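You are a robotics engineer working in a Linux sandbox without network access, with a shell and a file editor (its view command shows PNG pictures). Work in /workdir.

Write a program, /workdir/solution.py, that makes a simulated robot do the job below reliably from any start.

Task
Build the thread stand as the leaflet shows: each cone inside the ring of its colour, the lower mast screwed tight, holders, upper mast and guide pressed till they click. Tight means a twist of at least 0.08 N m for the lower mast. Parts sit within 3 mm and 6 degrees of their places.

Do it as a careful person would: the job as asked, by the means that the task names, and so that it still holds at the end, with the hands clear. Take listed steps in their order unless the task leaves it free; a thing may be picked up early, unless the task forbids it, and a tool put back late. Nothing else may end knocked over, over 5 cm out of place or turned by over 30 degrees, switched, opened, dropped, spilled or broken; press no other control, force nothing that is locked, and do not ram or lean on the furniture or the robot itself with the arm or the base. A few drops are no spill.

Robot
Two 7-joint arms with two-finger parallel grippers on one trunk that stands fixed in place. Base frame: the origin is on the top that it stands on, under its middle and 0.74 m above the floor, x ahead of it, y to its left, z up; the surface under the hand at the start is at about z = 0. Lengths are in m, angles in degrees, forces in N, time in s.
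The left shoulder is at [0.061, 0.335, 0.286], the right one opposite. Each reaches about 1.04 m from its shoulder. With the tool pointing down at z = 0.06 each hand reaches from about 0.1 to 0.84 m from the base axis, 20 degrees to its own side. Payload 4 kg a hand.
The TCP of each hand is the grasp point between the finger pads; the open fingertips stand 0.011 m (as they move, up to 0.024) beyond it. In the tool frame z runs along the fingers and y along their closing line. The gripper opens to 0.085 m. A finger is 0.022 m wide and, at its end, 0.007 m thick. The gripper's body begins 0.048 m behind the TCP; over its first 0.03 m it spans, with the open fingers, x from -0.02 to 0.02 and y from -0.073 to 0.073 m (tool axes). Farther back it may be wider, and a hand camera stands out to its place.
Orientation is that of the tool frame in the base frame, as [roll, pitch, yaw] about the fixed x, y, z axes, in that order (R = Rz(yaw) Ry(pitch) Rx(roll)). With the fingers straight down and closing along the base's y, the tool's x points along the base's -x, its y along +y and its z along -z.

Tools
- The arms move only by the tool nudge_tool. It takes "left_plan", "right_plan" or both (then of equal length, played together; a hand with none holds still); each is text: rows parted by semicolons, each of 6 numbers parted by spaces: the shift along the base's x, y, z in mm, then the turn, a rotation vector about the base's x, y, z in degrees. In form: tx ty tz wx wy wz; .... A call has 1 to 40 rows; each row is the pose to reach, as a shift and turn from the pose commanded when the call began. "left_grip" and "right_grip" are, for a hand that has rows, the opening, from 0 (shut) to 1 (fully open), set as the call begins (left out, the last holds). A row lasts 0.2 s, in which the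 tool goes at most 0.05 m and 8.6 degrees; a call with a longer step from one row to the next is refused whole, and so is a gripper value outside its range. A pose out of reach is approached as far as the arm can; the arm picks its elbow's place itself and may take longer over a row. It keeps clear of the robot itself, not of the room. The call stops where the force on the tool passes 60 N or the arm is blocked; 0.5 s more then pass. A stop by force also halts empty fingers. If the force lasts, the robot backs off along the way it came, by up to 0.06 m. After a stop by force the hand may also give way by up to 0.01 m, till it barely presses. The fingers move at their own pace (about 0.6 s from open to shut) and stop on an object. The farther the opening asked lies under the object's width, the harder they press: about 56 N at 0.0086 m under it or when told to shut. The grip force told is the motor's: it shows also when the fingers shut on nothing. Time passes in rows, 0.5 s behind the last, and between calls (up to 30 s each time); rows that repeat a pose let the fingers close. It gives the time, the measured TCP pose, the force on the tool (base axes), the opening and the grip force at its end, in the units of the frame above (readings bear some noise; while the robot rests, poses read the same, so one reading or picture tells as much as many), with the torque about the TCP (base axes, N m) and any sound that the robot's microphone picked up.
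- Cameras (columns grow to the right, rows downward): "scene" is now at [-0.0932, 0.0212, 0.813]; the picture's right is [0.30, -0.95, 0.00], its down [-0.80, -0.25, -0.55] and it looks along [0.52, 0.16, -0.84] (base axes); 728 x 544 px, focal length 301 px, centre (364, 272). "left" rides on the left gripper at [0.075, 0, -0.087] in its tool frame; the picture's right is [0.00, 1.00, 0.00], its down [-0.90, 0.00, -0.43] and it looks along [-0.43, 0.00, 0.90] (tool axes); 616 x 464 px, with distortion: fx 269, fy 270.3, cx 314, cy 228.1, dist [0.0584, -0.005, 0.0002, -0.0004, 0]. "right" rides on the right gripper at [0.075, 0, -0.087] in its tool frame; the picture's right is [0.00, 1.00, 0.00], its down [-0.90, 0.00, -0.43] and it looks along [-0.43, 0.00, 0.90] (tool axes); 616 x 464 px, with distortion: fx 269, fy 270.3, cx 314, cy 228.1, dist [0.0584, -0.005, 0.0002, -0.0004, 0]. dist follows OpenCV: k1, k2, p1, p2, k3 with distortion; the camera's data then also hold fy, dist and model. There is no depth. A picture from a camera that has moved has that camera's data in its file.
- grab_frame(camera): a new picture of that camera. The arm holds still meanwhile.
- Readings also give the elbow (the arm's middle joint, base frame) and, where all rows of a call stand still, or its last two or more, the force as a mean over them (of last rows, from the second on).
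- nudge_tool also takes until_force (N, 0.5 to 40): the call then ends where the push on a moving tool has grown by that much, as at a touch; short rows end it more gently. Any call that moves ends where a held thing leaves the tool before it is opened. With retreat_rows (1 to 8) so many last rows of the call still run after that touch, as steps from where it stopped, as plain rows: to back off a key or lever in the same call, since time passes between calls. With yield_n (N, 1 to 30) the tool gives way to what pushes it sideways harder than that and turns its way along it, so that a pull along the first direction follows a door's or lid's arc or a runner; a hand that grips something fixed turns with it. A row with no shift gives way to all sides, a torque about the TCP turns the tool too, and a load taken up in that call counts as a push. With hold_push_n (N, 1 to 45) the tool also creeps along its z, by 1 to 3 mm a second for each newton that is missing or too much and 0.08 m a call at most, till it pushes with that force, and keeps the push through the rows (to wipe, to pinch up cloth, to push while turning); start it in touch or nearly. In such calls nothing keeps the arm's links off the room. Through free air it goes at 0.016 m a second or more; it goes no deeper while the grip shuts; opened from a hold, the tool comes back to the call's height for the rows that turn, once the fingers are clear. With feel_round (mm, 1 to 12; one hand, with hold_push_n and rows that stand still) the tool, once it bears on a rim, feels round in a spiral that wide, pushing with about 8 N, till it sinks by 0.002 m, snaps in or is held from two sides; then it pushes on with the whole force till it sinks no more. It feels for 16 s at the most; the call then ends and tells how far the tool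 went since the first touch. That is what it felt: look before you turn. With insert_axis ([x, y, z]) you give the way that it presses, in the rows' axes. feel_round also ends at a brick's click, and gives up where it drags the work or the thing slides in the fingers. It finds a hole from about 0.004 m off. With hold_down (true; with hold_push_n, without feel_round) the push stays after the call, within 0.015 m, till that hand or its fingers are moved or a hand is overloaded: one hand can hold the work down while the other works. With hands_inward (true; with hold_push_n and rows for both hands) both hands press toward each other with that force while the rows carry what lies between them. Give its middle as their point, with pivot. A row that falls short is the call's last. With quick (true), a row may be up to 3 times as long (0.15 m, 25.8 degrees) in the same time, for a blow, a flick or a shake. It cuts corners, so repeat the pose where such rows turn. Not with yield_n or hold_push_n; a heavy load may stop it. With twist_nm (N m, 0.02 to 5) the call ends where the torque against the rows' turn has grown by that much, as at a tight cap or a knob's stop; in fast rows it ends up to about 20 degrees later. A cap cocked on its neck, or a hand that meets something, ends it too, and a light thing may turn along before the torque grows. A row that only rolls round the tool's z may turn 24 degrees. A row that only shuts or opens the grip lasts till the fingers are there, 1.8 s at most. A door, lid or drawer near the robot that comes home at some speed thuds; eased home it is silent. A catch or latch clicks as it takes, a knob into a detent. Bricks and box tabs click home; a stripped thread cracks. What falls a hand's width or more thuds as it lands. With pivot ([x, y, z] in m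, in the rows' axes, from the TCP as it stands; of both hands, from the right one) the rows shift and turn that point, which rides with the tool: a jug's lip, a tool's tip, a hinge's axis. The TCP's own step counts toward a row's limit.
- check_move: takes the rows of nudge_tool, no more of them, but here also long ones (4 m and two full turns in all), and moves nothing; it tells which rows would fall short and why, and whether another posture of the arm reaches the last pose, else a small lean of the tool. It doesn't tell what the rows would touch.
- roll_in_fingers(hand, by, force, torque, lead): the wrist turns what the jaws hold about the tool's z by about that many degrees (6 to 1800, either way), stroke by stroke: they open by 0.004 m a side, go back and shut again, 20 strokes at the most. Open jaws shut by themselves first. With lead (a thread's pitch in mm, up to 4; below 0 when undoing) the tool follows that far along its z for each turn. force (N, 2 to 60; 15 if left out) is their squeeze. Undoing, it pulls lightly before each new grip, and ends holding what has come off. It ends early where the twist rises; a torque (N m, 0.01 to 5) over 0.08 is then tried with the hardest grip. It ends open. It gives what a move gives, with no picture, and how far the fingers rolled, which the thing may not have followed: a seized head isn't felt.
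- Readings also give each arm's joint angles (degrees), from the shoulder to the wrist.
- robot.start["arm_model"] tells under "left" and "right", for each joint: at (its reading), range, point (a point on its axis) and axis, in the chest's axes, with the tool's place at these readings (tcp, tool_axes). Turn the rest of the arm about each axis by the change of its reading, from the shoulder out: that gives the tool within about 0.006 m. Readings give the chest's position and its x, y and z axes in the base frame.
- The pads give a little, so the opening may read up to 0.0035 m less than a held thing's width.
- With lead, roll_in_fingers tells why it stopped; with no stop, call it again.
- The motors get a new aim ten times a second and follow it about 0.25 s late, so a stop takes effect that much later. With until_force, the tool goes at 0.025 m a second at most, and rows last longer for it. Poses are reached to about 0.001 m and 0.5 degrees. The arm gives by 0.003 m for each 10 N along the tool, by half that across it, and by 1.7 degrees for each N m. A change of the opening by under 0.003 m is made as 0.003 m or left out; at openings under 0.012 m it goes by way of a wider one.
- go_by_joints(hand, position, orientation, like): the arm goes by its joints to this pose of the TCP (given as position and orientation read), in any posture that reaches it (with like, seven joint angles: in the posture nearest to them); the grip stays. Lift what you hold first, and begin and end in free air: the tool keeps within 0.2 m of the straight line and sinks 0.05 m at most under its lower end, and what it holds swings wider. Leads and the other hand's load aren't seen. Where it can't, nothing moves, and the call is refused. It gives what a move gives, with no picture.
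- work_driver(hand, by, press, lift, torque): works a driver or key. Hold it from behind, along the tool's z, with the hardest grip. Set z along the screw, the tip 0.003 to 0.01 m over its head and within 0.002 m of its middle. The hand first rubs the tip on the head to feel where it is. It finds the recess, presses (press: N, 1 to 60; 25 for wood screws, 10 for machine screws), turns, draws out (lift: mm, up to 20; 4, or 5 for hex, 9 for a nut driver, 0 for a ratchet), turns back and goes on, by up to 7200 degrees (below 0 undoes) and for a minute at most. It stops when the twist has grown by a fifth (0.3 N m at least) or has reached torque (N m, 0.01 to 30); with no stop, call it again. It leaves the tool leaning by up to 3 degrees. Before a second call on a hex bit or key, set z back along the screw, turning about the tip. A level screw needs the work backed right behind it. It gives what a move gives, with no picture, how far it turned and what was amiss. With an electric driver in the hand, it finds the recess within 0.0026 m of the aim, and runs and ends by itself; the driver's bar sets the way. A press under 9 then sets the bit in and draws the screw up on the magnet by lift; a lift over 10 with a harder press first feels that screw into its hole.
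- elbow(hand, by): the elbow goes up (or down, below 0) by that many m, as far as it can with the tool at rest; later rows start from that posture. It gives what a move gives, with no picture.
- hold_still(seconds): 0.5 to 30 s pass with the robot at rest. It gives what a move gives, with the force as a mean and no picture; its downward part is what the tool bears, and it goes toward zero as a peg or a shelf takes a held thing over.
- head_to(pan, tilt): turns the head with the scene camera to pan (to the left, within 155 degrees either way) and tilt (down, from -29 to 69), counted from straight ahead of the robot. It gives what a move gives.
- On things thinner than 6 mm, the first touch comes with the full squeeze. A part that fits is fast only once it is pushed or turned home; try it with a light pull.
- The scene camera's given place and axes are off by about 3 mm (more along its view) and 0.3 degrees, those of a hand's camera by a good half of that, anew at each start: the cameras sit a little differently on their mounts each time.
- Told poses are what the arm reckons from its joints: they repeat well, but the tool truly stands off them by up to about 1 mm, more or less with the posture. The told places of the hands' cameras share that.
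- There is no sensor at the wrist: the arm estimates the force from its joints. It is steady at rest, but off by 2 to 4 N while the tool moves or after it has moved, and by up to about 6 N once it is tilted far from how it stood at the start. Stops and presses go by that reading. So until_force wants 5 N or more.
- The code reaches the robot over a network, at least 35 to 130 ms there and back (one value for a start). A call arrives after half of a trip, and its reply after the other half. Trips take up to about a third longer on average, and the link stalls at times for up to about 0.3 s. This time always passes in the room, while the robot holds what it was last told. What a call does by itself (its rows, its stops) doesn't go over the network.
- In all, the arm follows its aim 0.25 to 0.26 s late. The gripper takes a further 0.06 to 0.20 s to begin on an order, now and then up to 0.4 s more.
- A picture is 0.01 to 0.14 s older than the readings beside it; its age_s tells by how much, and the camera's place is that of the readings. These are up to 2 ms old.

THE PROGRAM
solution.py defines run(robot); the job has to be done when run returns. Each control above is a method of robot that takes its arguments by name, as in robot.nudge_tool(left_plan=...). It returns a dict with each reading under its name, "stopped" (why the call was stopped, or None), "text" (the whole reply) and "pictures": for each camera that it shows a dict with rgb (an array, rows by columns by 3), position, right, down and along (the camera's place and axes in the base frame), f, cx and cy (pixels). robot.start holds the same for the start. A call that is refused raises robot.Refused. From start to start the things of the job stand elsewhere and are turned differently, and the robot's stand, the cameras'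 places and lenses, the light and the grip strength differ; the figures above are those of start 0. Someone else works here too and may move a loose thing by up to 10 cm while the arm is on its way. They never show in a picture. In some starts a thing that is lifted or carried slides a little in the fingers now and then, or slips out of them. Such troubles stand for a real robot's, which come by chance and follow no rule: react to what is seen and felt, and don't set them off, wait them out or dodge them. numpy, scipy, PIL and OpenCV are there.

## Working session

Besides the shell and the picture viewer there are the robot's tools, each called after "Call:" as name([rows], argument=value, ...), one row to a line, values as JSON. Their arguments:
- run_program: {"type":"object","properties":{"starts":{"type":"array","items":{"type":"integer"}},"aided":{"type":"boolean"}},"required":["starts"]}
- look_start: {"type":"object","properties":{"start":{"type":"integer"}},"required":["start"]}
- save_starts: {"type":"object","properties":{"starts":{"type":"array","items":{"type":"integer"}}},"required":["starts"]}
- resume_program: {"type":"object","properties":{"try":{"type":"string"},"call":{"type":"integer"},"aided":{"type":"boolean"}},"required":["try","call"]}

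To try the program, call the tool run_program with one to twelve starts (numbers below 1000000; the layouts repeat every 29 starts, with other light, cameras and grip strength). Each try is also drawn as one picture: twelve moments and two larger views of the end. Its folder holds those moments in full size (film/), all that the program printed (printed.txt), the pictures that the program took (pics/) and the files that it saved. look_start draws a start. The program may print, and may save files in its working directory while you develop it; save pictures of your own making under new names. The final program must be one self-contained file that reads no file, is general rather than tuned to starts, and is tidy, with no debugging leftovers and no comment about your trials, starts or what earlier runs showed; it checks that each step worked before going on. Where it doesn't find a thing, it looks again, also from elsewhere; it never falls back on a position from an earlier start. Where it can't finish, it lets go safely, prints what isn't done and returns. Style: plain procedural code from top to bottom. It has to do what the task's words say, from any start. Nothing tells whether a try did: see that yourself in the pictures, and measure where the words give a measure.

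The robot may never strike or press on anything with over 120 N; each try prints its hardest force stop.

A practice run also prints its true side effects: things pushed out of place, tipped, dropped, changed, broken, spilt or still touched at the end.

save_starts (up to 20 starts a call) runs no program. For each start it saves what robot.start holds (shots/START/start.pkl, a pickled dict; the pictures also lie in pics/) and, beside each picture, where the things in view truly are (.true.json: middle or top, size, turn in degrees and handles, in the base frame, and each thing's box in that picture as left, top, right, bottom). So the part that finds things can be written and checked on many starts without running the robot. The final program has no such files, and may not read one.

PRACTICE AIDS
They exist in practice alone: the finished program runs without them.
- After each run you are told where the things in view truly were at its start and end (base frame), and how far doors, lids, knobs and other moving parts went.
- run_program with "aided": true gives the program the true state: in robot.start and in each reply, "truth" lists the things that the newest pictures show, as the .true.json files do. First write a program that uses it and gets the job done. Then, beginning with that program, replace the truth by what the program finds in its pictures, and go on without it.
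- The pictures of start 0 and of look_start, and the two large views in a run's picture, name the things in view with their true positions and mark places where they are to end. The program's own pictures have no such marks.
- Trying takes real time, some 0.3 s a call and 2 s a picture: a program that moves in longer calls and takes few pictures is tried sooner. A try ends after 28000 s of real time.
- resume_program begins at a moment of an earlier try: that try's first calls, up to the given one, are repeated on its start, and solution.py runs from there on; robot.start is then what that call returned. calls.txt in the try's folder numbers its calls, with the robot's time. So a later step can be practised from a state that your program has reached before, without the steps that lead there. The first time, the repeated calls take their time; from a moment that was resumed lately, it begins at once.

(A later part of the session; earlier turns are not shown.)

```bash
cd /workdir && cat src/e_grasp.py && cat src/dev_turn.py src/dev_log.py && cat t_g2.py && cat sub.py && ls runs | tail -30
```

```text
# ---------------------------------------------------------------- choosing grips

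# Height on the part where the pads' middle line meets its axis, that point's distance from
# the fingertips, and the part's width there.
GRIP = {"cup": (0.0075, 0.0055, 0.057), "holder": (0.026, 0.010, 0.036), "cone": (0.078, 0.008, 0.039),
        "lower": (0.072, 0.012, 0.015), "upper": (0.062, 0.012, 0.015), "guide": (0.019, 0.007, 0.025)}
# The upper mast is pressed a second time by its peg, so that the fingertips come to bear on its shoulder.
PEG_GRIP = (0.082, 0.0045, 0.008)
# For a part that lies: the usual height and others for a tight spot, and the distance from the fingertips.
LYING_GRIP = {"lower": ((0.050, 0.034, 0.064, 0.076), 0.010), "upper": ((0.040, 0.024, 0.054, 0.066), 0.009),
              "cone": ((0.050, 0.034, 0.064, 0.078), 0.012), "holder": ((0.020, 0.030, 0.012), 0.010)}
LYING_SLOPE = {"lower": 0.047, "upper": 0.0, "cone": 0.09, "holder": 0.14, "cup": -0.36}
FIT_LEANS = (0, -5, 5, -9, 9)
MOVE_LEANS = (0, -10, 10, -20, 20, -30, 30, -40, 40)
RAISE_LEANS = (-45, 45, -35, 35, -55, 55, -27, 27)
TILTS = (0, 8, -8, 15, -15)
# How much wider than a part the jaws open, and the room to spare that is plenty.
PLAY, ENOUGH = 0.013, 0.006


def upright(thing):
    return thing["axis"][2] > 0.9


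def lies(thing):
    return not upright(thing) and thing["kind"] in LYING_GRIP


def grip_of(thing, height=None):
    """The height of the grip on a thing, its distance from the fingertips, and the thing's width there."""
    if thing["kind"] == "upper" and thing.get("threaded"):
        return PEG_GRIP
    if not lies(thing):
        return GRIP[thing["kind"]]
    heights, depth = LYING_GRIP[thing["kind"]]
    height = heights[0] if height is None else height
    return height, depth, 2 * radius_at(thing["kind"], height - 0.008)


def pad_reach(thing, lean):
    """How far beyond the TCP the part's axis is to pass the pads."""
    _, depth, width = grip_of(thing)
    return fingertip(width) - depth - 0.006 * abs(np.sin(np.radians(lean)))


def gripped_at(thing, p, axes):
    """The height on a thing at which the pads of a tool at p meet it."""
    lean = np.degrees(np.arctan2(-axes[2, 0], -axes[2, 2]))
    return (p + pad_reach(thing, lean) * axes[:, 2] - thing["foot"]) @ thing["axis"]


def pad_drop(q, width, up=UP):
    """How far under the TCP the lowest corner of the pads is as they open from this width."""
    return abs(up @ frame(q)) @ [0.011, (width + PLAY) / 2 + 0.005, fingertip(width)]


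def grip_poses(thing, yaws, lean, height=None, tilt=0.0):
    """Poses that take the thing between the pads, with the fingertips off the floor and off a guide's arms."""
    height, _, width = grip_of(thing, height)
    point, q = thing["foot"] + height * thing["axis"], np.zeros((len(yaws), 6))
    q[:, 3], q[:, 4], q[:, 5] = yaws, lean, tilt
    q[:, :3] = point - pad_reach(thing, lean) * frame(q)[..., 2]
    floors = [(UP, floor_under(point) + 0.0018)]
    if thing["kind"] == "guide":
        floors.append((thing["axis"], thing["foot"] @ thing["axis"] + 0.010))
    for up, level in floors:
        q[:, :3] += np.maximum(level + pad_drop(q, width, up) - q[:, :3] @ up, 0)[:, None] * up
    return q


def grip_yaws(thing):
    """The hand's yaws for a grip, in groups that each hold the thing alike."""
    if TRUE_TO < tilt_of(thing) < 180 - 2 * TRUE_TO:
        return [bearing(thing["axis"]) + np.array([turn]) for turn in (0, 180)]
    if thing["kind"] == "guide":
        return [thing["yaw"] + turn + np.arange(0, 360, 120) for turn in (0, 60, 30, 90)]
    if thing["kind"] == "holder":
        return [thing["yaw"] + np.arange(0, 360, 60)]
    return [np.arange(0, 360, 10)]


def in_hand(thing, p, axes):
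    """The thing's place in the frame of a tool at p."""
    return {"kind": thing["kind"], "foot": axes.T @ (thing["foot"] - p) * [1, 0, 1],
            "axis": unit(axes.T @ thing["axis"] * [1, 0, 1]),
            "mark": axes.T @ axes_of(thing)[:, 0], "width": grip_of(thing, gripped_at(thing, p, axes))[2]}


def load_balls(held):
    """A held thing as balls in the tool frame."""
    kind, balls = held["kind"], []
    side = np.cross(held["axis"], held["mark"])
    if kind == "cup":
        balls = [(*(held["foot"] + 0.006 * held["axis"] + 0.022 * (np.cos(a) * held["mark"] + np.sin(a) * side)), 0.007)
                 for a in np.radians(np.arange(0, 360, 30))]
    else:
        for height in np.arange(0.004, length_of(kind), 0.012):
            radius = radius_at(kind, height)
            balls.append((*(held["foot"] + max(height, 0.7 * radius) * held["axis"]), radius))
    if kind == "guide":
        hub = held["foot"] + ARM_HEIGHT * held["axis"]
        balls += [(*(hub + r * (np.cos(a) * held["mark"] + np.sin(a) * side)), 0.007)
                  for a in np.radians([0, 120, 240]) for r in (0.03, 0.045, 0.06)]
    return np.array([(*ball, 0.002) for ball in balls])


def set_poses(held, goal, yaws=None):
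    """Poses that bring the held thing to the goal; the hand's yaw is free where the thing's is."""
    slope = np.degrees(np.arctan2(-held["axis"][0], -held["axis"][2]))
    if upright(goal):
        lean = slope
        if goal["kind"] == "guide" and "entry" in goal:
            yaws = goal["yaw"] - bearing(frame([0, 0, 0, 0, lean, 0]) @ held["mark"]) + np.arange(0, 360, 120)
        elif yaws is None:
            yaws = np.arange(0, 360, 10)
    else:
        tilt = np.degrees(np.arccos(goal["axis"][2]))
        lean = min(slope + tilt, slope - tilt, key=lambda a: abs(wrap(a)))
        yaws = [bearing(goal["axis"]) - bearing(frame([0, 0, 0, 0, lean, 0]) @ held["axis"])]
    q = np.zeros((len(yaws), 6))
    q[:, 3], q[:, 4] = yaws, wrap(lean)
    q[:, :3] = goal["foot"] - frame(q) @ held["foot"]
    return q


def way_out(q, thing):
    """Poses from a grip on a thing out into free air; one that rests on or against others is lifted well up."""
    return way_up(q, 0.06 if thing.get("askew") or floor_under(middle_of(thing)) else 0.02, 0.045)


def way_up(q, lift, back):
    """Poses that lead up, then back along the fingers."""
    way = np.stack([raised(q, h) for h in (0, lift / 2, lift, lift, lift)])
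    way[3, ..., :3] -= back / 2 * frame(q)[..., 2]
    way[4, ..., :3] -= back * frame(q)[..., 2]
    return way


def way_off(q, goal):
    """Poses from the goal up to where the thing is clear of its seat, or the hand of the thing."""
    return way_up(q, goal["entry"] + 0.02, 0.0) if "entry" in goal else way_up(q, 0.03, 0.04)


def rated(hand, way, width, skip, load):
    """The poses that begin these ways, the best first, and what each is worth."""
    room = np.minimum(0.002 * roll_spare(hand, way).min(0), 0.002 * posture(hand, way)[3].min(0))
    least = -0.001 if S["held"] else 0.0
    for part, opened, carried in ((way, width + PLAY, None), (way[2:], width, load), (way[:1], width, None)):
        good = room > least
        if good.any():
            room[good] = np.minimum(room[good], slack(hand, part[:, good], opened, skip, carried).min(0))
    for shunned_hand, q in S["shunned"]:
        near = (np.linalg.norm(way[0, :, :3] - q[:3], axis=1) < 0.012) & (abs(wrap(way[0, :, 3] - q[3])) < 8)
        room[near & (shunned_hand == hand) & (abs(way[0, :, 4:] - q[4:]).max(1) < 4)] = -1
    worth = np.minimum(room, ENOUGH) + 0.05 * np.minimum(room, 0.03) - 4e-6 * abs(posture(hand, way[0])[2])
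    order = [k for k in np.argsort(-worth) if room[k] > least]
    return way[0][order], worth[order]


def pads_sit_well(held):
    """Whether the shut pads reach past a lying thing's axis, and meet it nowhere wider than the grip."""
    width, kind = held["width"], held["kind"]
    pads = hand_balls(width)[:16]
    heights = (pads[:, :3] - held["foot"]) @ held["axis"]
    out = np.linalg.norm(pads[:, :3] - held["foot"] - heights[:, None] * held["axis"], axis=1) - pads[:, 3]
    x, _, z = (held["foot"] + np.arange(0, length_of(kind), 0.001)[:, None] * held["axis"]).T
    between = (abs(x) < 0.011) & (z < fingertip(width) - 0.001)
    return between.sum() >= 3 and (out - radius_at(kind, heights - 0.003)).min() > -0.0025


def grips(thing, leans, skip, varied=False):
    """The ways of holding a thing that leave room: (hand, held, poses, worth)."""
    usual, found = grip_of(thing)[0], []
    variants = list(itertools.product(TILTS, LYING_GRIP[thing["kind"]][0])) if varied and lies(thing) else [(0, usual)]
    for hand, lean, yaws in itertools.product(HANDS, leans, grip_yaws(thing)):
        options = []
        for tilt, height in variants:
            q = grip_poses(thing, yaws, lean, height, tilt)
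            held = in_hand(thing, q[0, :3], frame(q[0]))
            arms_in_the_way = thing["kind"] == "guide" and held["axis"][2] > -0.75
            if arms_in_the_way or (tilt or height != usual) and not pads_sit_well(held):
                continue
            poses, worth = rated(hand, way_out(q, thing), held["width"], skip, load_balls(held))
            if len(poses):
                options.append((hand, held, poses, worth[0] - 6e-5 * abs(tilt) - 0.01 * abs(height - usual)))
                if worth[0] > ENOUGH - 0.001:
                    break
        found += sorted(options, key=lambda option: -option[3])[:1]
    return sorted(found, key=lambda option: -option[3])


def placings(hand, held, goal, skip):
    """The poses that bring the held thing to the goal and leave room, the best first, and what each is worth."""
    q = set_poses(held, goal)
    steepest, lowest = (71, -0.004) if S["held"] else (66, -0.001)
    if abs(q[0, 4]) > steepest or q[0, 2] - pad_drop(q[0], held["width"]) < lowest:
        return [], []
    return rated(hand, way_off(q, goal), held["width"], [*skip, *goal.get("on", [])], load_balls(held))


def best_move(options, goal, skip):
    """The best of these grips for taking the thing to the goal: (worth, hand, poses, goal), or None."""
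    best = None
    for hand, held, poses, worth in options:
        lean_cost = (4e-4 if "entry" in goal else 1e-5) * abs(poses[0, 4])
        if best and worth - lean_cost < best[0] + 0.0003:
            continue
        worths = placings(hand, held, goal, skip)[1]
        if len(worths) and (not best or min(worth, worths[0]) - lean_cost > best[0]):
            best = (min(worth, worths[0]) - lean_cost, hand, poses, goal)
    return best


def free_spots(thing, margin):
    """Places on the bare table with room round them, the roomiest and handiest first."""
    x, y = np.meshgrid(np.arange(0.12, 0.66, 0.01), np.arange(-0.62, 0.62, 0.01))
    points = np.column_stack([x.ravel(), y.ravel(), 0.006 + 0 * x.ravel()])
    rods = [rod for other in S["things"] if other is not thing for rod in rods_of(other)]
    rods += fixed_rods()
    room = np.minimum(rod_gap(points, rods, 0.15), ground_gap(points))
    tall = np.minimum(rod_gap(points + 0.1 * UP, rods, 0.15), map_gap(points + 0.12 * UP))
    reach = np.min([abs(np.hypot(*(points - S["arm"][hand]["shoulder"])[:, :2].T) - 0.42) for hand in HANDS], 0)
    worth = np.minimum(room, 0.06) + 0.5 * np.minimum(tall, 0.14) - 0.15 * reach
    outside = beyond_table(points)
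    worth -= 0.05 * np.linalg.norm(points - S["base"]["foot"], axis=1) + 0.3 * np.maximum(outside + 0.02, 0)
    worth[(room < margin) | (outside > 0.04)] = -1
    spots = []
    while worth.max() > -1 and len(spots) < 16:
        spots.append(points[worth.argmax()] * [1, 1, 0])
        worth[np.linalg.norm(points - spots[-1], axis=1) < 0.06] = -1
    return spots


def stood_up(thing, foot):
    return {**thing, "foot": foot, "axis": UP, "askew": False}


def laid_down(thing, middle, direction):
    """The thing as it would lie on the table; a cup, as it must be let go to fall onto its foot."""
    kind = thing["kind"]
    axis = unit(heading(direction) - LYING_SLOPE[kind] * UP)
    foot = (middle - 0.5 * length_of(kind) * axis) * [1, 1, 0] + radius_at(kind, 0.004) * UP
    return {**thing, "foot": foot, "axis": axis, "yaw": direction + 90.0, "askew": False}


def room_for(thing):
    return 0.075 if thing["kind"] == "guide" else radius_at(thing["kind"], 0.004) + 0.015


def direct_move(thing, seat, skip=None):
    """The best move of a standing thing straight to its seat, or None."""
    skip, leans = skip or itself(thing), FIT_LEANS[:1] if thing["kind"] == "lower" else FIT_LEANS
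    return best_move(grips(thing, leans, skip), seat, skip) if tilt_of(thing) < TRUE_TO else None


def lying_places(thing):
    """Ways in which the thing could lie on the table with room round it."""
    rods = [rod for other in S["things"] if other is not thing for rod in rods_of(other)]
    for spot, direction in itertools.product(free_spots(thing, 0.03), range(0, 360, 30)):
        lying = laid_down(thing, spot, direction)
        spine = lying["foot"] + np.linspace(0, length_of(thing["kind"]), 6)[:, None] * lying["axis"]
        if min(rod_gap(spine, rods).min(), ground_gap(spine).min()) > radius_at(thing["kind"], 0.004) + 0.012:
            yield lying


def next_move(thing, seat):
    """The next move on a thing's way to its seat: straight there, or first to a better place on the table."""
    skip, choices = itself(thing), []

    def offer(move, *later):
        if move:
            choices.append((min(move[0], *later), *move[1:]))
        return bool(move) and choices[-1][0] > 0.004

    leans = MOVE_LEANS + RAISE_LEANS if thing.get("askew") else MOVE_LEANS if upright(thing) else RAISE_LEANS
    first_grips = grips(thing, leans, skip, varied=True)
    direct, stands = direct_move(thing, seat), []
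    done = offer(direct, 1)
    for spot in [] if done else free_spots(thing, room_for(thing)):
        stand = stood_up(thing, spot)
        onward = direct_move(stand, seat, skip)
        if onward and (not direct or onward[0] > direct[0] + 0.0015):
            stands.append((stand, onward[0]))
            done = offer(best_move(first_grips, stand, skip), onward[0])
            if done:
                break
    if done or upright(thing) or thing["kind"] not in LYING_SLOPE:
        first_grips = []
    elif not thing.get("askew"):
        first_grips = grips(thing, MOVE_LEANS, skip, varied=True)
    for lying in lying_places(thing) if first_grips else []:
        second_grips = grips(lying, RAISE_LEANS[:4], skip)
        move = second_grips and best_move(first_grips, lying, skip)
        for stand, worth in stands[:4] if move else []:
            onward = best_move(second_grips, stand, skip)
            if onward and (offer(move, onward[0], worth) or choices[-1][0] > first_grips[0][3] - 0.001):
                return max(choices, key=lambda choice: choice[0])
    return max(choices, key=lambda choice: choice[0], default=None)


def clearing_move(thing):
    """A move that takes a loose part out of the way of a good grip on this thing: (part, move), or None."""
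    loose = [other for other in S["things"] if other is not thing and other["kind"] in GRIP and "entry" not in other
             and upright(other)]
    plans = []
    for hand, held, poses, worth in grips(thing, MOVE_LEANS, [thing] + loose, varied=True):
        way, hindering = way_out(poses[0], thing), []
        for part in loose:
            skip = [thing] + [other for other in loose if other is not part]
            if slack(hand, way, held["width"] + PLAY, skip).min() < min(worth, 0.005) - 0.001:
                hindering.append(part)
        if hindering:
            plans.append((min(worth, ENOUGH) - 0.001 * len(hindering) - 0.0005 * (hindering[0]["kind"] == "upper"),
                          hindering[0]))
    for worth, part in sorted(plans, key=lambda plan: -plan[0])[:6]:
        options = grips(part, MOVE_LEANS, [part])
        spots = [spot for spot in free_spots(part, room_for(part)) if np.linalg.norm(spot - middle_of(thing)) > 0.16]
        for spot in spots if options else []:
            stand = stood_up(part, spot)
            move = best_move(options, stand, [part])
            if move and move[0] > 0.002 and grips(stand, FIT_LEANS[:1], [part]):
                return part, (min(worth, move[0]), *move[1:])
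    return None

def run(robot):
    S.update(robot=robot,reading=dict(robot.start),held=None,sounds='',things=[])
    S['aim']={h:measured(h) for h in HANDS}
    def tr(tag):
        r=robot.grab_frame(camera='scene');r2=robot.grab_frame(camera='right')
        print(tag,{t['name']:(t['yaw'],t['centre'][2]) for t in r['truth']+r2['truth'] if any(k in t['name'] for k in('guide','mast','stand base'))},S['reading']['right_wrist_torque'],S['sounds'])
    tr('before');q=raised(pose_of('right'),-0.058);print(q)
    follow('right',[q],step=0.004,until_force=8);set_opening('right',0.015);tr('gripped')
    for k in range(4):
        q=q-[0,0,0,2.75,0,0]
        r=nudge('right',[q]*2,twist_nm=0.05);print(r['stopped']);tr('turn%d'%k)
        if r['stopped']: break
    set_opening('right',0.04);follow('right',[raised(pose_of('right'),0.06)],step=0.012);tr('end')

import resource,time,traceback,pickle,builtins
_L=open('log.txt','w');_T={'truth':[]}
_NAMES={'cup':'cone cup','holder':'cone holder','lower':'lower mast','upper':'upper mast','guide':'thread guide','cone':'thread cone','base':'stand base','block':'peg block'}
def log(*a):
    _L.write('%4.0f #%d '%(S['reading']['time_s'],_T.get('n',0))+' '.join(str(x) for x in a)+'\n');_L.flush()
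def print(*a):
    if isinstance(a[-1],(ValueError,IndexError)): log('CAUGHT',traceback.format_exc())
    log('PRINT',*a);builtins.print('%.0f'%S['reading']['time_s'],*a)
def _mm(v,n=0): return '['+' '.join('%.*f'%(n,1000*x) for x in v)+']'
def _q(q): return _mm(q[:3])+'('+' '.join('%.0f'%x for x in q[3:])+')'
def _err(t):
    c=[x for x in _T['truth'] if (t.get('colour','')+' '+_NAMES[t['kind']]).strip() in x['name'] and 'size' in x]
    if not c: return '-'
    m=middle_of(t)
    if t['kind']=='guide': c=[{**x,'centre':np.array(x['centre'])-0.015*heading(x['yaw']-90)} for x in c]
    x=min(c,key=lambda x:np.linalg.norm(m-x['centre']));d=m-x['centre']
    yaw={'base':wrap(t['yaw']-x['yaw']+90),'guide':wrap(t['yaw']-x['yaw']+90,120),'holder':wrap(t['yaw']-x['yaw'],60)}.get(t['kind'])
    return 'e'+_mm(d[:2] if t['kind'] in('base','block') else d,1)+(' y%.0f'%yaw if yaw is not None else '')+(' tilt %.0f/%.0f'%(np.degrees(np.arccos(min(t['axis'][2],1))),x['tilt']) if x['tilt'] or t['axis'][2]<0.9997 else '')
class _Robot:
    def __init__(s,r): s.r=r;s.start=r.start;s.Refused=r.Refused
    def __getattr__(s,name):
        def call(**k):
            try: rep=getattr(s.r,name)(**k)
            except s.Refused as e:
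                log('REFUSED',name,str(e)[:200]);raise
            finally: _T['n']=_T.get('n',0)+1
            if name=='grab_frame': _T['truth']=rep.get('truth',[]);_T['pics']=_T.get('pics',-1)+1
            st=rep.get('stopped')
            if rep.get('heard') or st and 'force on the tool changed' not in st or name=='roll_in_fingers': log('   *',name,str(st)[:150],rep.get('heard') or '',rep.get('fingers rolled') or '')
            return rep
        return call
def _wrap(name,after,before=None):
    f=globals()[name]
    def g(*a,**k):
        b=before(*a,**k) if before else None
        t0=time.process_time();r=f(*a,**k);_T['cpu']=time.process_time()-t0
        try: after(r,b,*a,**k)
        except Exception: log('logfail',name,traceback.format_exc()[-200:])
        return r
    globals()[name]=g
def _survey(r,b,wanted):
    log('SURVEY cpu %.0f'%_T['cpu'],'MB',resource.getrusage(0).ru_maxrss//1024,len(S['things'])-1-len(S['built']),'of',len(wanted)+1,'leaflets',len(S['leaflets']),[(t['kind'],round(t['likeness'],2),_mm(t['foot']),'' if upright(t) else 'lying') for t in S['things'] if t.get('likeness',1)<0.55 or not upright(t)])
    _T['w']=_T.get('w',0)+1
    pickle.dump({k:(S[k].astype(np.float16) if k=='room' else S[k]) for k in('things','room','ground','mount','leaflets','built')},open('world%d.pkl'%_T['w'],'wb'))
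_wrap('survey',_survey)
_wrap('look_closely',lambda r,b,things:log('  close looks',[(t['kind'],round(t.get('likeness',0),2),_mm(t['foot'])) for t in things],len(r)))
_wrap('travel',lambda r,b,hand,*a,**k:(S['reading'][hand+'_joint angles'][5]<8 or abs(S['reading'][hand+'_joint angles'][4])>130) and log('  WRIST',hand,r,S['reading'][hand+'_joint angles'],_q(pose_of(hand))))
_wrap('plan_next',lambda r,b:log('PLAN',r[0]['kind'],r[1],r[2],_q(r[3][0]),'seat' if 'entry' in r[4] else _mm(r[4]['foot'])+('' if upright(r[4]) else 'lying'),'cpu %.0f'%_T['cpu'] if _T['cpu']>3 else ''))
def _loc(r,b,t,views,reach=0.006,*a,**k):
    if reach!=0.004: log('  locate',t['kind'],r,'%.2f'%edge_match(t,views[-1])[0],'d'+_mm(t['foot']-b,1),_err(t))
_wrap('locate',_loc,lambda t,*a,**k:t['foot'].copy())
def _hold(r,b,view):
    t=held_thing(*view['tool']);h=S['held']
    log('  hold %.2f'%edge_match(t,view)[0],'w%.1f'%(1000*opening(h['hand'])),'F%.0f'%S['reading'][h['hand']+'_finger_force'],'d'+_mm((h['foot']-b['foot'])[::2],1),'%.1f'%np.degrees(np.cross(b['axis'],h['axis'])[1]),_err(t))
def _prehold(v):
    _T.setdefault('holds',[]).append({'pic':_T['pics'],'held':{k:(dict(x) if k=='thing' else x) for k,x in S['held'].items()},'tool':v['tool'],'width':opening(v['camera']),'mount':dict(S['mount']),'truth':_err(held_thing(*v['tool']))})
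    _T['holds'][-1]['held']['thing'].pop('on',0)
    pickle.dump(_T['holds'],open('holds.pkl','wb'));return dict(S['held'])
_wrap('see_hold',_hold,_prehold)
_wrap('locate_stand',lambda r,b,view,others=():log('  stand',r,'%.2f'%edge_match(S['base'],view,built_parts(S['base'])+list(others))[0],'d'+_mm((S['base']['foot']-b[0])[:2],1),'%.1f'%wrap(S['base']['yaw']-b[1]),_err(S['base'])),lambda *a:(S['base']['foot'].copy(),S['base']['yaw']))
_wrap('sink',lambda r,b,hand,q:log('  sink %.1f'%(1000*r),'off',_mm((pose_of(hand)-q)[:2],1),'lean %.1f'%q[4]))
_wrap('press',lambda r,b,hand,q,*a,**k:log('  press %.1f'%(1000*(pose_of(hand)[2]-q[2])),S['sounds'],'F%.0f'%S['reading'][hand+'_force'][2]))
_wrap('part_on_seat',lambda r,b,sort,k,views:(len(views)==1 or r['likeness']>0.3) and log('  SEATED',r['kind'],k,'%.2f h%.1f t%.0f'%(r['likeness'],1000*(r['foot'][2]-SEAT[r['kind']][0]),np.degrees(np.arccos(min(1,r['axis'][2])))),is_home(r),'truth',_err(seat_of(S['base'],r['kind'],k))))
_run=run
def run(robot):
    try: _run(_Robot(robot))
    except Exception:
        log('CRASH',traceback.format_exc());raise
from dev import *
truth={'037_start3061':(-88,-89),'037_start3063':(32,-89),'037_start3064':(-59,180),'037_start3068':(28,-92),'037_start3069':(31,-89),'038_start3070':(26,150),'038_start3071':(61,-179),'038_start3073':(30,-90),'038_start3074':(-51,178),'038_start3081':(-156,84)}
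ims=[]
for run,(gy,by) in truth.items():
    reset(0);P=pics('runs/'+run);path=P[-2];hand=path[:-4].split('_')[-1]
    load_view(P[-1],0.038);qend=pose_of(hand)
    v=load_view(path,0.0245);p,axes=v['tool'];q=pose_of(hand)
    g=T('guide',0.3,0,0,yaw=by-90.0);S['base']=T('base',5,5)
    g['foot']=g['foot']+p-grip_poses(g,[q[3]],q[4])[0][:3]
    S['held']={**in_hand(g,p,axes),'hand':hand,'thing':g}
    t0=time.time();see_turn(v);dt=time.time()-t0;h=held_thing(p,axes)
    fr=freedoms_of((UP,2),(axes[:,0],0.0007),(axes[:,1],0.0003),(axes[:,2],0.001))
    M=[edge_match(refine({**h,'yaw':h['yaw']+d},[v],fr),v)[0] for d in range(0,120,3)]
    print(run,'lean %.0f'%q[4],'seen %.1f'%wrap(h['yaw']+wrap(qend[3]-q[3])-(by-90),120),'true',wrap(gy-by,120),'match %.2f next %.2f'%(M[0],max(M[3:-2])),'%.1fs'%dt)
    ims.append(draw(v,[h],s=2,box=(170,120,280,200)))
sheet(ims,'tmp/a.png',4)
def sub(path, old, new):
    path='/workdir/src/'+path+'.py'
    s=open(path).read(); assert s.count(old)==1,(path,s.count(old),old); open(path,'w').write(s.replace(old,new))
def between(path, a, b, new):
    path='/workdir/src/'+path+'.py'
    s=open(path).read(); i=s.index(a); j=s.index(b,i+1) if b else len(s); open(path,'w').write(s[:i]+new+s[j:])
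032_start2914
032_start2922
032_start2927
033_start2927
034_start2961
034_start2964
034_start2978
034_start2982
034_start2985
035_start3004
035_start3007
035_start3014
035_start3021
035_start3026
036_start3048
036_start3054
036_start3057
036_start3058
036_start3060
037_start3061
037_start3063
037_start3064
037_start3068
037_start3069
038_start3070
038_start3071
038_start3073
038_start3074
038_start3081
039_start3074
```

```bash
cd /workdir && cat dev.py t_g3.py && cat src/f_survey.py && sed -n 1,140p src/c_room.py
```

```text
import sys,glob,json,time,pickle,os
sys.path.insert(0,'/workdir')
import cam
from mont import mont
for f in ['a_head','b_arm','c_room','d1_camera','d2_fit','d3_find','d4_fallen','e_grasp','f_survey','g_job']:
    if os.path.exists('/workdir/src/%s.py'%f): exec(compile(open('/workdir/src/%s.py'%f).read(),f,'exec'))
np.set_printoptions(precision=4,suppress=True,linewidth=170)
def reset(start=3):
    S.clear();st=pickle.load(open('/workdir/shots/%d/start.pkl'%(start%29),'rb'))
    S.update(reading=dict(st),mount={c:np.zeros(6) for c in HANDS+('scene',)},things=[],built=[],shunned=[],leaflets=[],held=None,sounds='');S['table colours']={c:[] for c in CAMERAS};read_arm_model(st)
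CA=np.array([[0,1,0],[-0.902,0,-0.431],[-0.431,0,0.902]])
def load_view(path,width=0.0853):
    c=cam.load(path);name=path[:-4].split('_')[-1]
    if name in HANDS:
        A=np.array([c['right'],c['down'],c['along']]);axes=Rotation.from_matrix(A.T@CA).as_matrix()
        S['reading'][name+'_position']=c['position']-axes@[0.075,0,-0.087]
        S['reading'][name+'_orientation']=Rotation.from_matrix(axes).as_euler('xyz',degrees=True);S['reading'][name+'_gripper_width']=width
    v=make_view(name,c);v['rgb']=np.asarray(c['rgb'],np.float32);v['path']=path;return v
def pics(run): return [f for f in sorted(glob.glob(run+'/pics/*.png'),key=lambda f:int(f.split('/')[-1].split('_')[0])) if not f.split('/')[-1].startswith('000')]
def bgr(v): return v['rgb'][:,:,::-1].astype(np.uint8).copy()
PAL={'table':(0,90,140),'grey':(160,160,160),'dark':(-100,-100,-100),'red':(0,0,255),'blue':(255,0,0),'yellow':(0,255,255),'teal':(255,255,0),'mat':(0,140,0),'wood':(140,0,100)}
def classes(v):
    im=sum(v['class'][k][...,None]*np.array(c) for k,c in PAL.items())*v['open'][...,None]
    return np.clip(im,0,255).astype(np.uint8)
def draw(v,things,box=None,s=4,others=(),gain=1.2):
    pts=[outline(t,v,others)[1] for t in things];pts=np.vstack(pts) if pts else np.zeros((0,2))
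    if box is None:
        c=pixels(v,things[0]['foot']+things[0]['axis']*length_of(things[0]['kind'])/2);h=int(464/s)
        box=(int(np.clip(c[0]-h/2,0,616-h)),int(np.clip(c[1]-h/2,0,464-h)),h,h)
    im=cam.crop({'rgb':v['rgb']},*box,s,0,None,gain)
    for p in pts:
        x,y=int((p[0]-box[0]+.5)*s),int((p[1]-box[1]+.5)*s)
        if 0<=x<im.shape[1]-1 and 0<=y<im.shape[0]-1: im[y:y+2,x:x+2]=(0,255,0)
    return im
def sheet(ims,out,cols):
    h=max(i.shape[0] for i in ims);w=max(i.shape[1] for i in ims)
    ims=[np.pad(i,((0,h-i.shape[0]),(0,w-i.shape[1]),(0,0))) for i in ims]
    while len(ims)%cols: ims.append(ims[0]*0)
    cv2.imwrite(out,np.vstack([np.hstack(ims[k:k+cols]) for k in range(0,len(ims),cols)]))
def T(kind,x,y,z=0,yaw=0,axis=UP,**k): return dict(kind=kind,foot=np.array([x,y,z],float),axis=unit(axis),yaw=yaw,**k)
from dev import *
import dev
truth={'037_start3061':(-88,-89),'037_start3063':(32,-89),'037_start3064':(-59,180),'037_start3068':(28,-92),'037_start3069':(31,-89),'038_start3070':(26,150),'038_start3071':(61,-179),'038_start3073':(30,-90),'038_start3074':(-51,178),'038_start3081':(-156,84)}
src=open('src/d2_fit.py').read();a=src.index('def own_edges');b=src.index('def outline')
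def setmodel(w,r0,r1,pm=2):
    s=src[a:b].replace('0.0015 * unit',f'{w} * unit').replace('(0.004, 0.0068)',f'({r0},{r1})').replace('side * beside, 2 * pitch',f'side * beside, {pm} * pitch').replace('ARM_HEIGHT, 2 * pitch',f'ARM_HEIGHT, {pm} * pitch')
    exec(s,dev.__dict__)
C=[]
for run,(gy,by) in truth.items():
    reset(0);P=pics('runs/'+run);path=P[-2];hand=path[:-4].split('_')[-1]
    vend=load_view(P[-1],0.038);qend=pose_of(hand)
    v=load_view(path,0.0245);p,axes=v['tool'];q=pose_of(hand)
    g=T('guide',0.3,0,0,yaw=by-90.0);S['base']=T('base',5,5)
    g['foot']=g['foot']+p-grip_poses(g,[q[3]],q[4])[0][:3]
    e=T('guide',g['foot'][0],g['foot'][1],0.176,yaw=gy-90.0)
    C.append((run,v,g,vend,e,wrap(qend[3]-q[3]),by-90,wrap(gy-by,120)))
def best(g,v,ds=(-3,0,3),turn=range(-6,15,2)):
    axes=v['tool'][1];fr=freedoms_of((UP,2),(axes[:,0],0.001),(axes[:,1],0.0007),(axes[:,2],0.0015))
    tr=[refine({**g,'yaw':g['yaw']+d},[v],fr) for d in turn];return max(tr,key=lambda t:edge_match(t,v)[0])
if __name__=='__main__':
  for m in [(0.0015,0.004,0.0068),(0.0015,0.005,0.0075),(0.0013,0.005,0.0075),(0.0013,0.0047,0.0073),(0.0013,0.0052,0.0078),(0.0017,0.0047,0.0075),(0.0015,0.0045,0.0075),(0.0015,0.0045,0.0075,1)]:
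    setmodel(*m);A=[];B=[]
    for run,v,g,vend,e,dq,by,tr in C:
        h=best(g,v);A.append((edge_match(h,v)[0],wrap(h['yaw']+dq-by,120)-tr))
        f=best(e,vend,turn=range(-6,7,2));B.append((edge_match(f,vend)[0],wrap(f['yaw']-by,120)-tr))
    A=np.array(A);B=np.array(B);print(m,'%.3f %.3f'%(A[:,0].mean(),B[:,0].mean()),A[:,1].round(1),B[:,1].round(1))


# ---------------------------------------------------------------- looking about

CAMERA_AT = np.array([0.075, 0.0, -0.087])
CAMERA_VIEW = unit([-0.21, 0.0, 0.98])
HIGH_VIEWS, CLOSE_VIEWS = (0.33, 0.37), (0.14, 0.18, 0.23, 0.28, 0.33)
WORK_CENTRE = np.array([0.35, 0.0, 0.0])


def view_poses(hand, point, heights, facing=None):
    """Poses that have the point in the middle of the camera's free view, the best first."""
    lean, yaw, height = lattice(np.arange(-32.0, 29, 10), np.arange(0.0, 360, 15), heights).T
    q = np.column_stack([0 * yaw, 0 * yaw, height, yaw, lean, 0 * yaw])
    camera, sight = frame(q) @ CAMERA_AT, frame(q) @ CAMERA_VIEW
    q[:, :2] = (point - camera + sight * ((height + camera[:, 2] - point[2]) / sight[:, 2])[:, None])[:, :2]
    cost = abs(lean + 12) / 20 + abs(posture(hand, q)[2]) / 150 + 10 * (height - heights[0])
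    if facing is not None:
        cost += abs(wrap(yaw - facing, 180)) / 40
    good = np.minimum(slack(hand, q, FULL_OPENING), 0.002 * roll_spare(hand, q)) > 0.012
    good &= np.sign(S["arm"][hand]["shoulder"][1]) * bearing(q[:, :3] - S["arm"][hand]["shoulder"]) > -90
    order = [k for k in np.argsort(cost) if good[k]]
    return q[order], cost[order]


def look_over(points, facings, heights):
    """Takes a picture over each point, with the hand that stands best for it."""
    plans = {hand: [] for hand in HANDS}
    for point, facing in zip(points, facings):
        options = {hand: view_poses(hand, point, heights, facing) for hand in HANDS}
        options = {hand: option for hand, option in options.items() if len(option[0])}
        if options:
            hand = min(options, key=lambda h: options[h][1][0] + 0.5 * np.linalg.norm(point - S["arm"][h]["shoulder"])
                       + 10 * dazzled(S["robot"].start["pictures"][h]))
            plans[hand].append(options[hand][0])
    views = []
    for hand in sorted(HANDS, key=lambda h: S["parked"][h]):
        side = 1 if hand == "left" else -1
        for poses in sorted(plans[hand], key=lambda q: -side * bearing(q[0, :3] - S["arm"][hand]["shoulder"])):
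            use(hand, poses[0, :3])
            if any(travel(hand, q, FULL_OPENING) for q in poses[:12:3]):
                views.append(snap(hand))
    return views


def look_both_ways(point):
    """Each hand that reaches over the point takes two pictures of it, half a turn apart."""
    views = []
    for hand in sorted(HANDS, key=lambda h: S["parked"][h]):
        poses, cost = view_poses(hand, point, HIGH_VIEWS)
        if len(poses):
            use(hand, point)
            pairs = cost[:, None] + cost - abs(wrap(poses[:, None, 3] - poses[:, 3])) / 20
            for k in np.unravel_index(pairs.argmin(), pairs.shape):
                if travel(hand, poses[k], FULL_OPENING):
                    views.append(snap(hand))
    return views


def look_round(centre, radius, count, heights=HIGH_VIEWS):
    angles = bearing(centre) + (np.arange(count) + 0.5) * 360 / count
    return look_over([centre + radius * heading(angle) for angle in angles], angles, heights)


def look_closely(things):
    """Takes close pictures of each thing from four sides."""
    sides = [(middle_of(thing), bearing(middle_of(thing) if upright(thing) else thing["axis"]) + turn)
             for thing in things for turn in (45, 135, 225, 315)]
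    return look_over([point + 0.05 * heading(side) for point, side in sides], [side for _, side in sides], CLOSE_VIEWS)


def look_for_base():
    """Finds the base with the head's camera, turning the head if need be; returns the pictures."""
    pan, tilt = S["robot"].start["head pan, tilt"]
    views = []
    for turn in (0, 35, -35):
        if abs(S["reading"]["head pan, tilt"][0] - pan - turn) > 2:
            command("head_to", pan=pan + turn, tilt=tilt)
        views.append(snap("scene"))
        base = find_base(views, WORK_CENTRE, 0.6)
        if base:
            break
    else:
        views += look_round(WORK_CENTRE, 0.25, 6)
        base = find_base(views, WORK_CENTRE, 0.6)
    if not base:
        raise Trouble("the base is not to be seen")
    S["base"] = base
    return views


def is_plain(thing, earlier):
    """Whether a thing that was found needs no closer look: it shows well, and stands on the table where it stood."""
    stayed = not earlier or any(same_sort(thing, was) and np.linalg.norm(thing["foot"] - was["foot"]) < 0.01
                                for was in earlier)
    stands = tilt_of(thing) < TRUE_TO and not floor_under(thing["foot"])
    return thing["likeness"] > 0.5 and (thing["kind"] == "block" or stayed and stands)


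def survey(steps):
    """Finds the base and the loose parts for these steps, and maps what else stands about."""
    wanted = [{"kind": "block"}] + [sort_of(*step) for step in steps]
    kind, places = steps[0][0], [k for kind, k in steps if kind == steps[0][0]]
    earlier = [thing for thing in S["things"] if "place" not in thing and thing["kind"] != "base"]
    for hand in HANDS:
        park(hand)
    views = look_for_base()
    centre = S["base"]["foot"]
    views += look_over([centre], [bearing(centre)], HIGH_VIEWS) if S["stood"] else look_both_ways(centre)
    views += look_round(centre, 0.33, 6)
    S["base"] = find_base(views, centre, 0.15) or S["base"]
    if not S["stood"]:
        calibrate(views)
    inspected, known, fallen, rings = [], [], [], [(0.18, 5), (0.52, 10)]
    for rounds_left in range(6, -1, -1):
        stand = [S["base"]] + built_parts(S["base"])
        S["things"] = list(stand)
        seated = [part_on_seat(sort_of(kind, j), k, views_on(seat_for(kind, k), views)[0][:3] or views[:1])
                  for k in places for j in (places if kind == "cone" else [k])]
        found, doubts = find_things(views, wanted, known, seated + fallen + [tried(thing, views) for thing in earlier])
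        S["things"] += found
        map_room(views, anew=True)
        known = [thing for thing in found if is_plain(thing, earlier)]
        S["stood"] = S["stood"] or [thing["foot"] for thing in stand + known + S["leaflets"]]
        missing = sorts_among([sort for sort in less(wanted, found) if sort["kind"] != "block"])
        unsure = []
        spots, doubts = ([thing for thing in things if may_be_there(thing)][:2]
                         for things in (strange_spots(views) if missing else [], doubts))
        for thing in [thing for thing in found if not is_plain(thing, earlier)] + spots + doubts:
            if rounds_left and all(np.linalg.norm((middle_of(thing) - point)[:2]) > 0.035 for point in inspected):
                inspected.append(middle_of(thing))
                unsure.append(thing)
        if unsure:
            views += look_closely(unsure)
            for thing in unsure:
                own_sort = [sort for sort in sorts_among(wanted[1:]) if same_sort(sort, thing)]
                for sort in missing if thing["kind"] == "spot" else own_sort:
                    fallen.append(find_fallen(sort, middle_of(thing), views_on(thing, views)[0][:4], stand + known))
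        elif rings and missing and rounds_left:
            views += look_round(centre, *rings.pop(0))
        else:
            break


def locate(thing, views, reach=0.006, others=()):
    """Fits a known thing anew to fresh pictures; False if they don't bear it out."""
    others = [other for other in S["things"] if other is not thing and other["kind"] != "block"] + list(others)
    fitted = fit_on_table(thing, views, others, reach, 0.002 if "on" in thing else 0.0001)
    match, points = edge_match(fitted, views[-1], others)
    if match < 0.33 * proof_asked(thing) or points < 25:
        return False
    thing.update(fitted)
    if "on" in thing:
        thing["foot"][2] = max(thing["foot"][2], SEAT[thing["kind"]][0])
    return True


def locate_stand(view, others=()):
    """Fits the base anew to a picture and moves the parts on it along; False if it isn't seen."""
    base = S["base"]
    hiding = built_parts(base) + list(others)
    fitted = fit_on_table(base, [view], hiding, 0.004)
    if edge_match(fitted, view, hiding)[0] < 0.45:
        fitted = find_base([view], base["foot"], 0.15)
    if fitted:
        base.update(fitted)
        for part in S["things"]:
            if "entry" in part:
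                part.update(seat_of(base, part["kind"], part["place"]))
    return bool(fitted)


def in_plain_sight(thing, view):
    """Whether the view's line of sight to a thing passes clear of the leaflets and the arms."""
    sight = view["position"] + np.linspace(0.1, 1, 40)[:, None] * (middle_of(thing) - view["position"])
    rods = [rod for hand in HANDS if hand != view["camera"] for rod in arm_rods(hand)] + fixed_rods()[:2]
    return min(rod_gap(sight, rods).min() - 0.02, leaflet_gap(sight).min()) > 0


def check_unmoved(views, but):
    """Raises Trouble if a picture shows bare table where a thing should be; once for each place."""
    for thing in S["things"]:
        doubted = any(np.linalg.norm(thing["foot"] - point) < 0.005 for point in S["doubted"])
        if doubted or thing is but or thing["kind"] in ("base", "block", "lower") or "entry" in thing:
            continue
        for view in views:
            bare = body_share(thing, view, view["bare"] * view["class"]["lit"])
            if bare > 0.55 and edge_match(thing, view)[0] < 0.25 and in_plain_sight(thing, view):
                S["doubted"].append(thing["foot"])
                raise Trouble("the %s is no longer where it was" % thing["kind"])


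# ---------------------------------------------------------------- what the hand must keep clear of

TALLEST, HIGH = 0.27, 0.36
CELL = 0.01
GRID_LOW = np.array([-0.5, -1.2, 0.005])
GRID_SHAPE = (170, 240, 32)


def radius_at(kind, height):
    radii, heights = np.array(PROFILE[kind]).T
    return np.interp(height, heights, radii)


def length_of(kind):
    return PROFILE[kind][-1][1] if kind in PROFILE else 0.0


def middle_of(thing):
    return thing["foot"] + thing["axis"] * length_of(thing["kind"]) / 2


def axes_of(thing):
    """The thing's own axes as columns: it is turned to its yaw, then tipped straight over onto its axis."""
    x, z = heading(thing["yaw"]), thing["axis"]
    x = unit(x - (x @ z) * (z + UP) / (1.000001 + z[2]))
    return np.column_stack([x, np.cross(z, x), z])


def yaw_of(axis, mark):
    """The yaw of a thing with this axis whose own x points along the mark."""
    return float(bearing(mark - mark[2] * (axis + UP) / (1.000001 + axis[2])))


def tilt_of(thing):
    return float(np.degrees(np.arccos(np.clip(thing["axis"][2], -1, 1))))


def spindle(base, k):
    """The foot of a spindle, counted round the base from the red ring."""
    return base["foot"] + RING_CIRCLE * heading(base["yaw"] + 120 * k) + BASE_TOP * UP


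def floor_under(point, margin=0.0):
    """The height of what is under a point: the base or the table."""
    return BASE_TOP * (np.linalg.norm((point - S["base"]["foot"])[:2]) < BASE_RADIUS + margin)


def sort_of(kind, k):
    return {"kind": kind, **({"colour": COLOURS[k]} if kind == "cone" else {})}


def seat_of(base, kind, k):
    """A part as it sits on the base when fitted; its entry is how far above that it first meets the stand."""
    height, entry = SEAT[kind]
    foot = spindle(base, k) if kind in ("cup", "holder", "cone") else base["foot"] + BASE_TOP * UP
    return {**sort_of(kind, k), "foot": foot + (height - BASE_TOP) * UP, "axis": UP, "yaw": base["yaw"],
            "entry": entry, "place": k}


def seat_for(kind, k):
    """A part's seat, with the things of the stand that it goes onto."""
    seat = seat_of(S["base"], kind, k)
    under = [part for part in S["things"]
             if "entry" in part and np.linalg.norm((part["foot"] - seat["foot"])[:2]) < 0.01]
    return {**seat, "on": [S["base"]] + under}


def itself(thing):
    """A thing and what it is threaded on: what a hand that takes it need not keep clear of."""
    return [thing, *thing.get("on", [])]


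def built_parts(base):
    return [seat_of(base, kind, k) for kind, k in S["built"]]


def rods_of(thing):
    """A thing as flat-ended rods (from, to, radius)."""
    foot, axis, kind = thing["foot"], thing["axis"], thing["kind"]
    if kind == "base":
        return [(foot, foot + BASE_TOP * UP, BASE_RADIUS), (foot, foot + STUD_TOP * UP, 0.004)] + [
            (spindle(thing, k), spindle(thing, k) + (SPINDLE_TOP - BASE_TOP) * UP, 0.003) for k in range(3)]
    if kind == "block":
        along = heading(thing["yaw"])
        pegs = [foot + side * 0.028 * along for side in (-1, 1)]
        return [(foot + t * along, foot + t * along + 0.012 * UP, 0.022) for t in np.linspace(-0.034, 0.034, 5)] + [
            (peg, peg + 0.022 * UP, 0.004) for peg in pegs]
    rods = [(foot + z0 * axis, foot + z1 * axis, max(r0, r1))
            for (r0, z0), (r1, z1) in zip(PROFILE[kind][:-1], PROFILE[kind][1:]) if z1 > z0]
    if kind == "guide":
        hub = foot + ARM_HEIGHT * axis
        rods += [(hub, hub + 0.067 * axes_of(thing) @ heading(120 * k), 0.004) for k in range(3)]
    return rods


def rod_gap(points, rods, near=0.08):
    """Distance of each point to the nearest rod, of those that come this near to the points."""
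    gap = np.full(points.shape[:-1], 1.0)
    low, high = points.reshape(-1, 3).min(0), points.reshape(-1, 3).max(0)
    for a, b, radius in rods:
        if np.any(np.minimum(a, b) - radius - near > high) or np.any(np.maximum(a, b) + radius + near < low):
            continue
        d = points - (a + b) / 2
        along = d @ unit(b - a)
        side = np.sqrt(np.maximum(np.einsum("...i,...i", d, d) - along ** 2, 0)) - radius
        end = abs(along) - np.linalg.norm(b - a) / 2
        gap = np.minimum(gap, np.hypot(np.maximum(side, 0), np.maximum(end, 0)) + np.minimum(np.maximum(side, end), 0))
    return gap


def leaflet_gap(points):
    gap = np.full(points.shape[:-1], 1.0)
    for leaflet in S["leaflets"]:
        offsets = points - leaflet["foot"]
        along, across = abs(offsets @ heading(leaflet["yaw"])), offsets @ heading(leaflet["yaw"] + 90)
        if np.min(np.maximum(along - 0.21, abs(across) - 0.0965)) > 0.15:
            continue
        for half, corners in EASEL:
            sides = [(a, unit([b[1] - a[1], a[0] - b[0]])) for a, b in zip(corners, corners[1:] + corners[:1])]
            out = np.maximum.reduce([(across - a[0]) * n[0] + (points[..., 2] - a[1]) * n[1] for a, n in sides]
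                                    + [points[..., 2] - corners[-1][1]])
            gap = np.minimum(gap, np.hypot(np.maximum(out, 0), np.maximum(along - half, 0))
                             + np.minimum(np.maximum(out, along - half), 0))
    return gap


def map_gap(points):
    """Distance of each point to the leaflets and, less a margin, to all that is not known to be free."""
    index = (points.reshape(-1, 3) - GRID_LOW) / CELL
    over = np.maximum(index[:, 2] - GRID_SHAPE[2] + 1, 0) * CELL
    gap = ndimage.map_coordinates(S["room"], index.T, order=1, mode="nearest") + 0.7 * over - 0.003
    return np.minimum(gap.reshape(points.shape[:-1]), leaflet_gap(points))


def beyond_table(points):
    """How far each point lies outside what is sure to be table: the span of all that was seen standing on it."""
    ways = heading(np.arange(0, 360, 5)).T
    feet = np.array(S["stood"] + [arm["shoulder"] for arm in S["arm"].values()])
```

```bash
cd /workdir; cat runs/039_start3074/printed.txt | head -30
```

```text
before {'thread stand base': (178.0, 0.034), 'lower mast': (29.0, 0.066), 'upper mast': (-139.0, 0.144), 'thread guide': (-45.0, 0.015)} [-0.01, 0.2, -0.02] 
[ 0.297       0.1433      0.1282     62.51099567 -0.90006716  0.69991364]
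gripped {'thread stand base': (178.0, 0.034), 'lower mast': (29.0, 0.066), 'upper mast': (-139.0, 0.144), 'thread guide': (-45.0, 0.015)} [-0.06, 0.26, -0.04] 
stopped in row 2 (right hand): the torque grew by the amount asked; the commanded pose is now the measured one
turn0 {'thread stand base': (178.0, 0.034), 'lower mast': (29.0, 0.066), 'upper mast': (-139.0, 0.144), 'thread guide': (-45.0, 0.015)} [-0.22, 0.09, -0.02] 
end {'thread stand base': (178.0, 0.034), 'lower mast': (29.0, 0.066), 'upper mast': (-139.0, 0.144), 'thread guide': (-45.0, 0.015)} [-0.33, 0.29, -0.02] 
```

```bash
cd /workdir && tail -32 runs/038_start3070/calls.txt | cut -c1-220; ls runs/038_start3070; cat runs/038_start3070/printed.txt; tail -30 runs/037_start3061/calls.txt | cut -c1-200; cat runs/037_start3061/printed.txt
```

```text
313 647.1 s nudge_tool
314 647.2 s grab_frame
315 647.7 s check_move
316 650.8 s nudge_tool
317 650.8 s grab_frame
318 651.0 s grab_frame
319 652.8 s nudge_tool
320 652.9 s grab_frame
321 655.8 s nudge_tool
322 657.5 s nudge_tool
323 659.3 s nudge_tool
324 659.4 s grab_frame
325 659.5 s check_move
326 662.8 s nudge_tool
327 662.8 s grab_frame
328 664.0 s nudge_tool
329 666.9 s nudge_tool
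330 667.9 s nudge_tool
331 669.1 s nudge_tool
332 670.3 s nudge_tool
333 671.5 s nudge_tool
334 672.6 s nudge_tool
335 673.8 s nudge_tool
336 675.0 s nudge_tool
337 676.2 s nudge_tool
338 676.9 s nudge_tool
339 678.5 s nudge_tool
340 680.4 s nudge_tool
341 680.5 s grab_frame
342 681.0 s check_move
343 682.2 s nudge_tool
344 688.7 s go_by_joints
calls.txt
film
film.png
pics
printed.txt
solution.py
The stand is built.
362 790.9 s nudge_tool
363 791.8 s nudge_tool
364 793.6 s nudge_tool
365 795.4 s nudge_tool
366 795.6 s grab_frame
367 796.1 s check_move
368 799.8 s nudge_tool
369 799.9 s grab_frame
370 800.1 s grab_frame
371 802.6 s nudge_tool
372 802.7 s grab_frame
373 804.9 s nudge_tool
374 806.8 s nudge_tool
375 808.6 s nudge_tool
376 808.7 s grab_frame
377 809.0 s check_move
378 812.5 s nudge_tool
379 812.6 s grab_frame
380 813.9 s nudge_tool
381 816.5 s nudge_tool
382 817.8 s nudge_tool
383 819.0 s nudge_tool
384 820.2 s nudge_tool
385 821.1 s nudge_tool
386 822.7 s nudge_tool
387 824.6 s nudge_tool
388 824.7 s grab_frame
389 825.3 s check_move
390 826.9 s nudge_tool
391 831.9 s go_by_joints
The stand is built.
```

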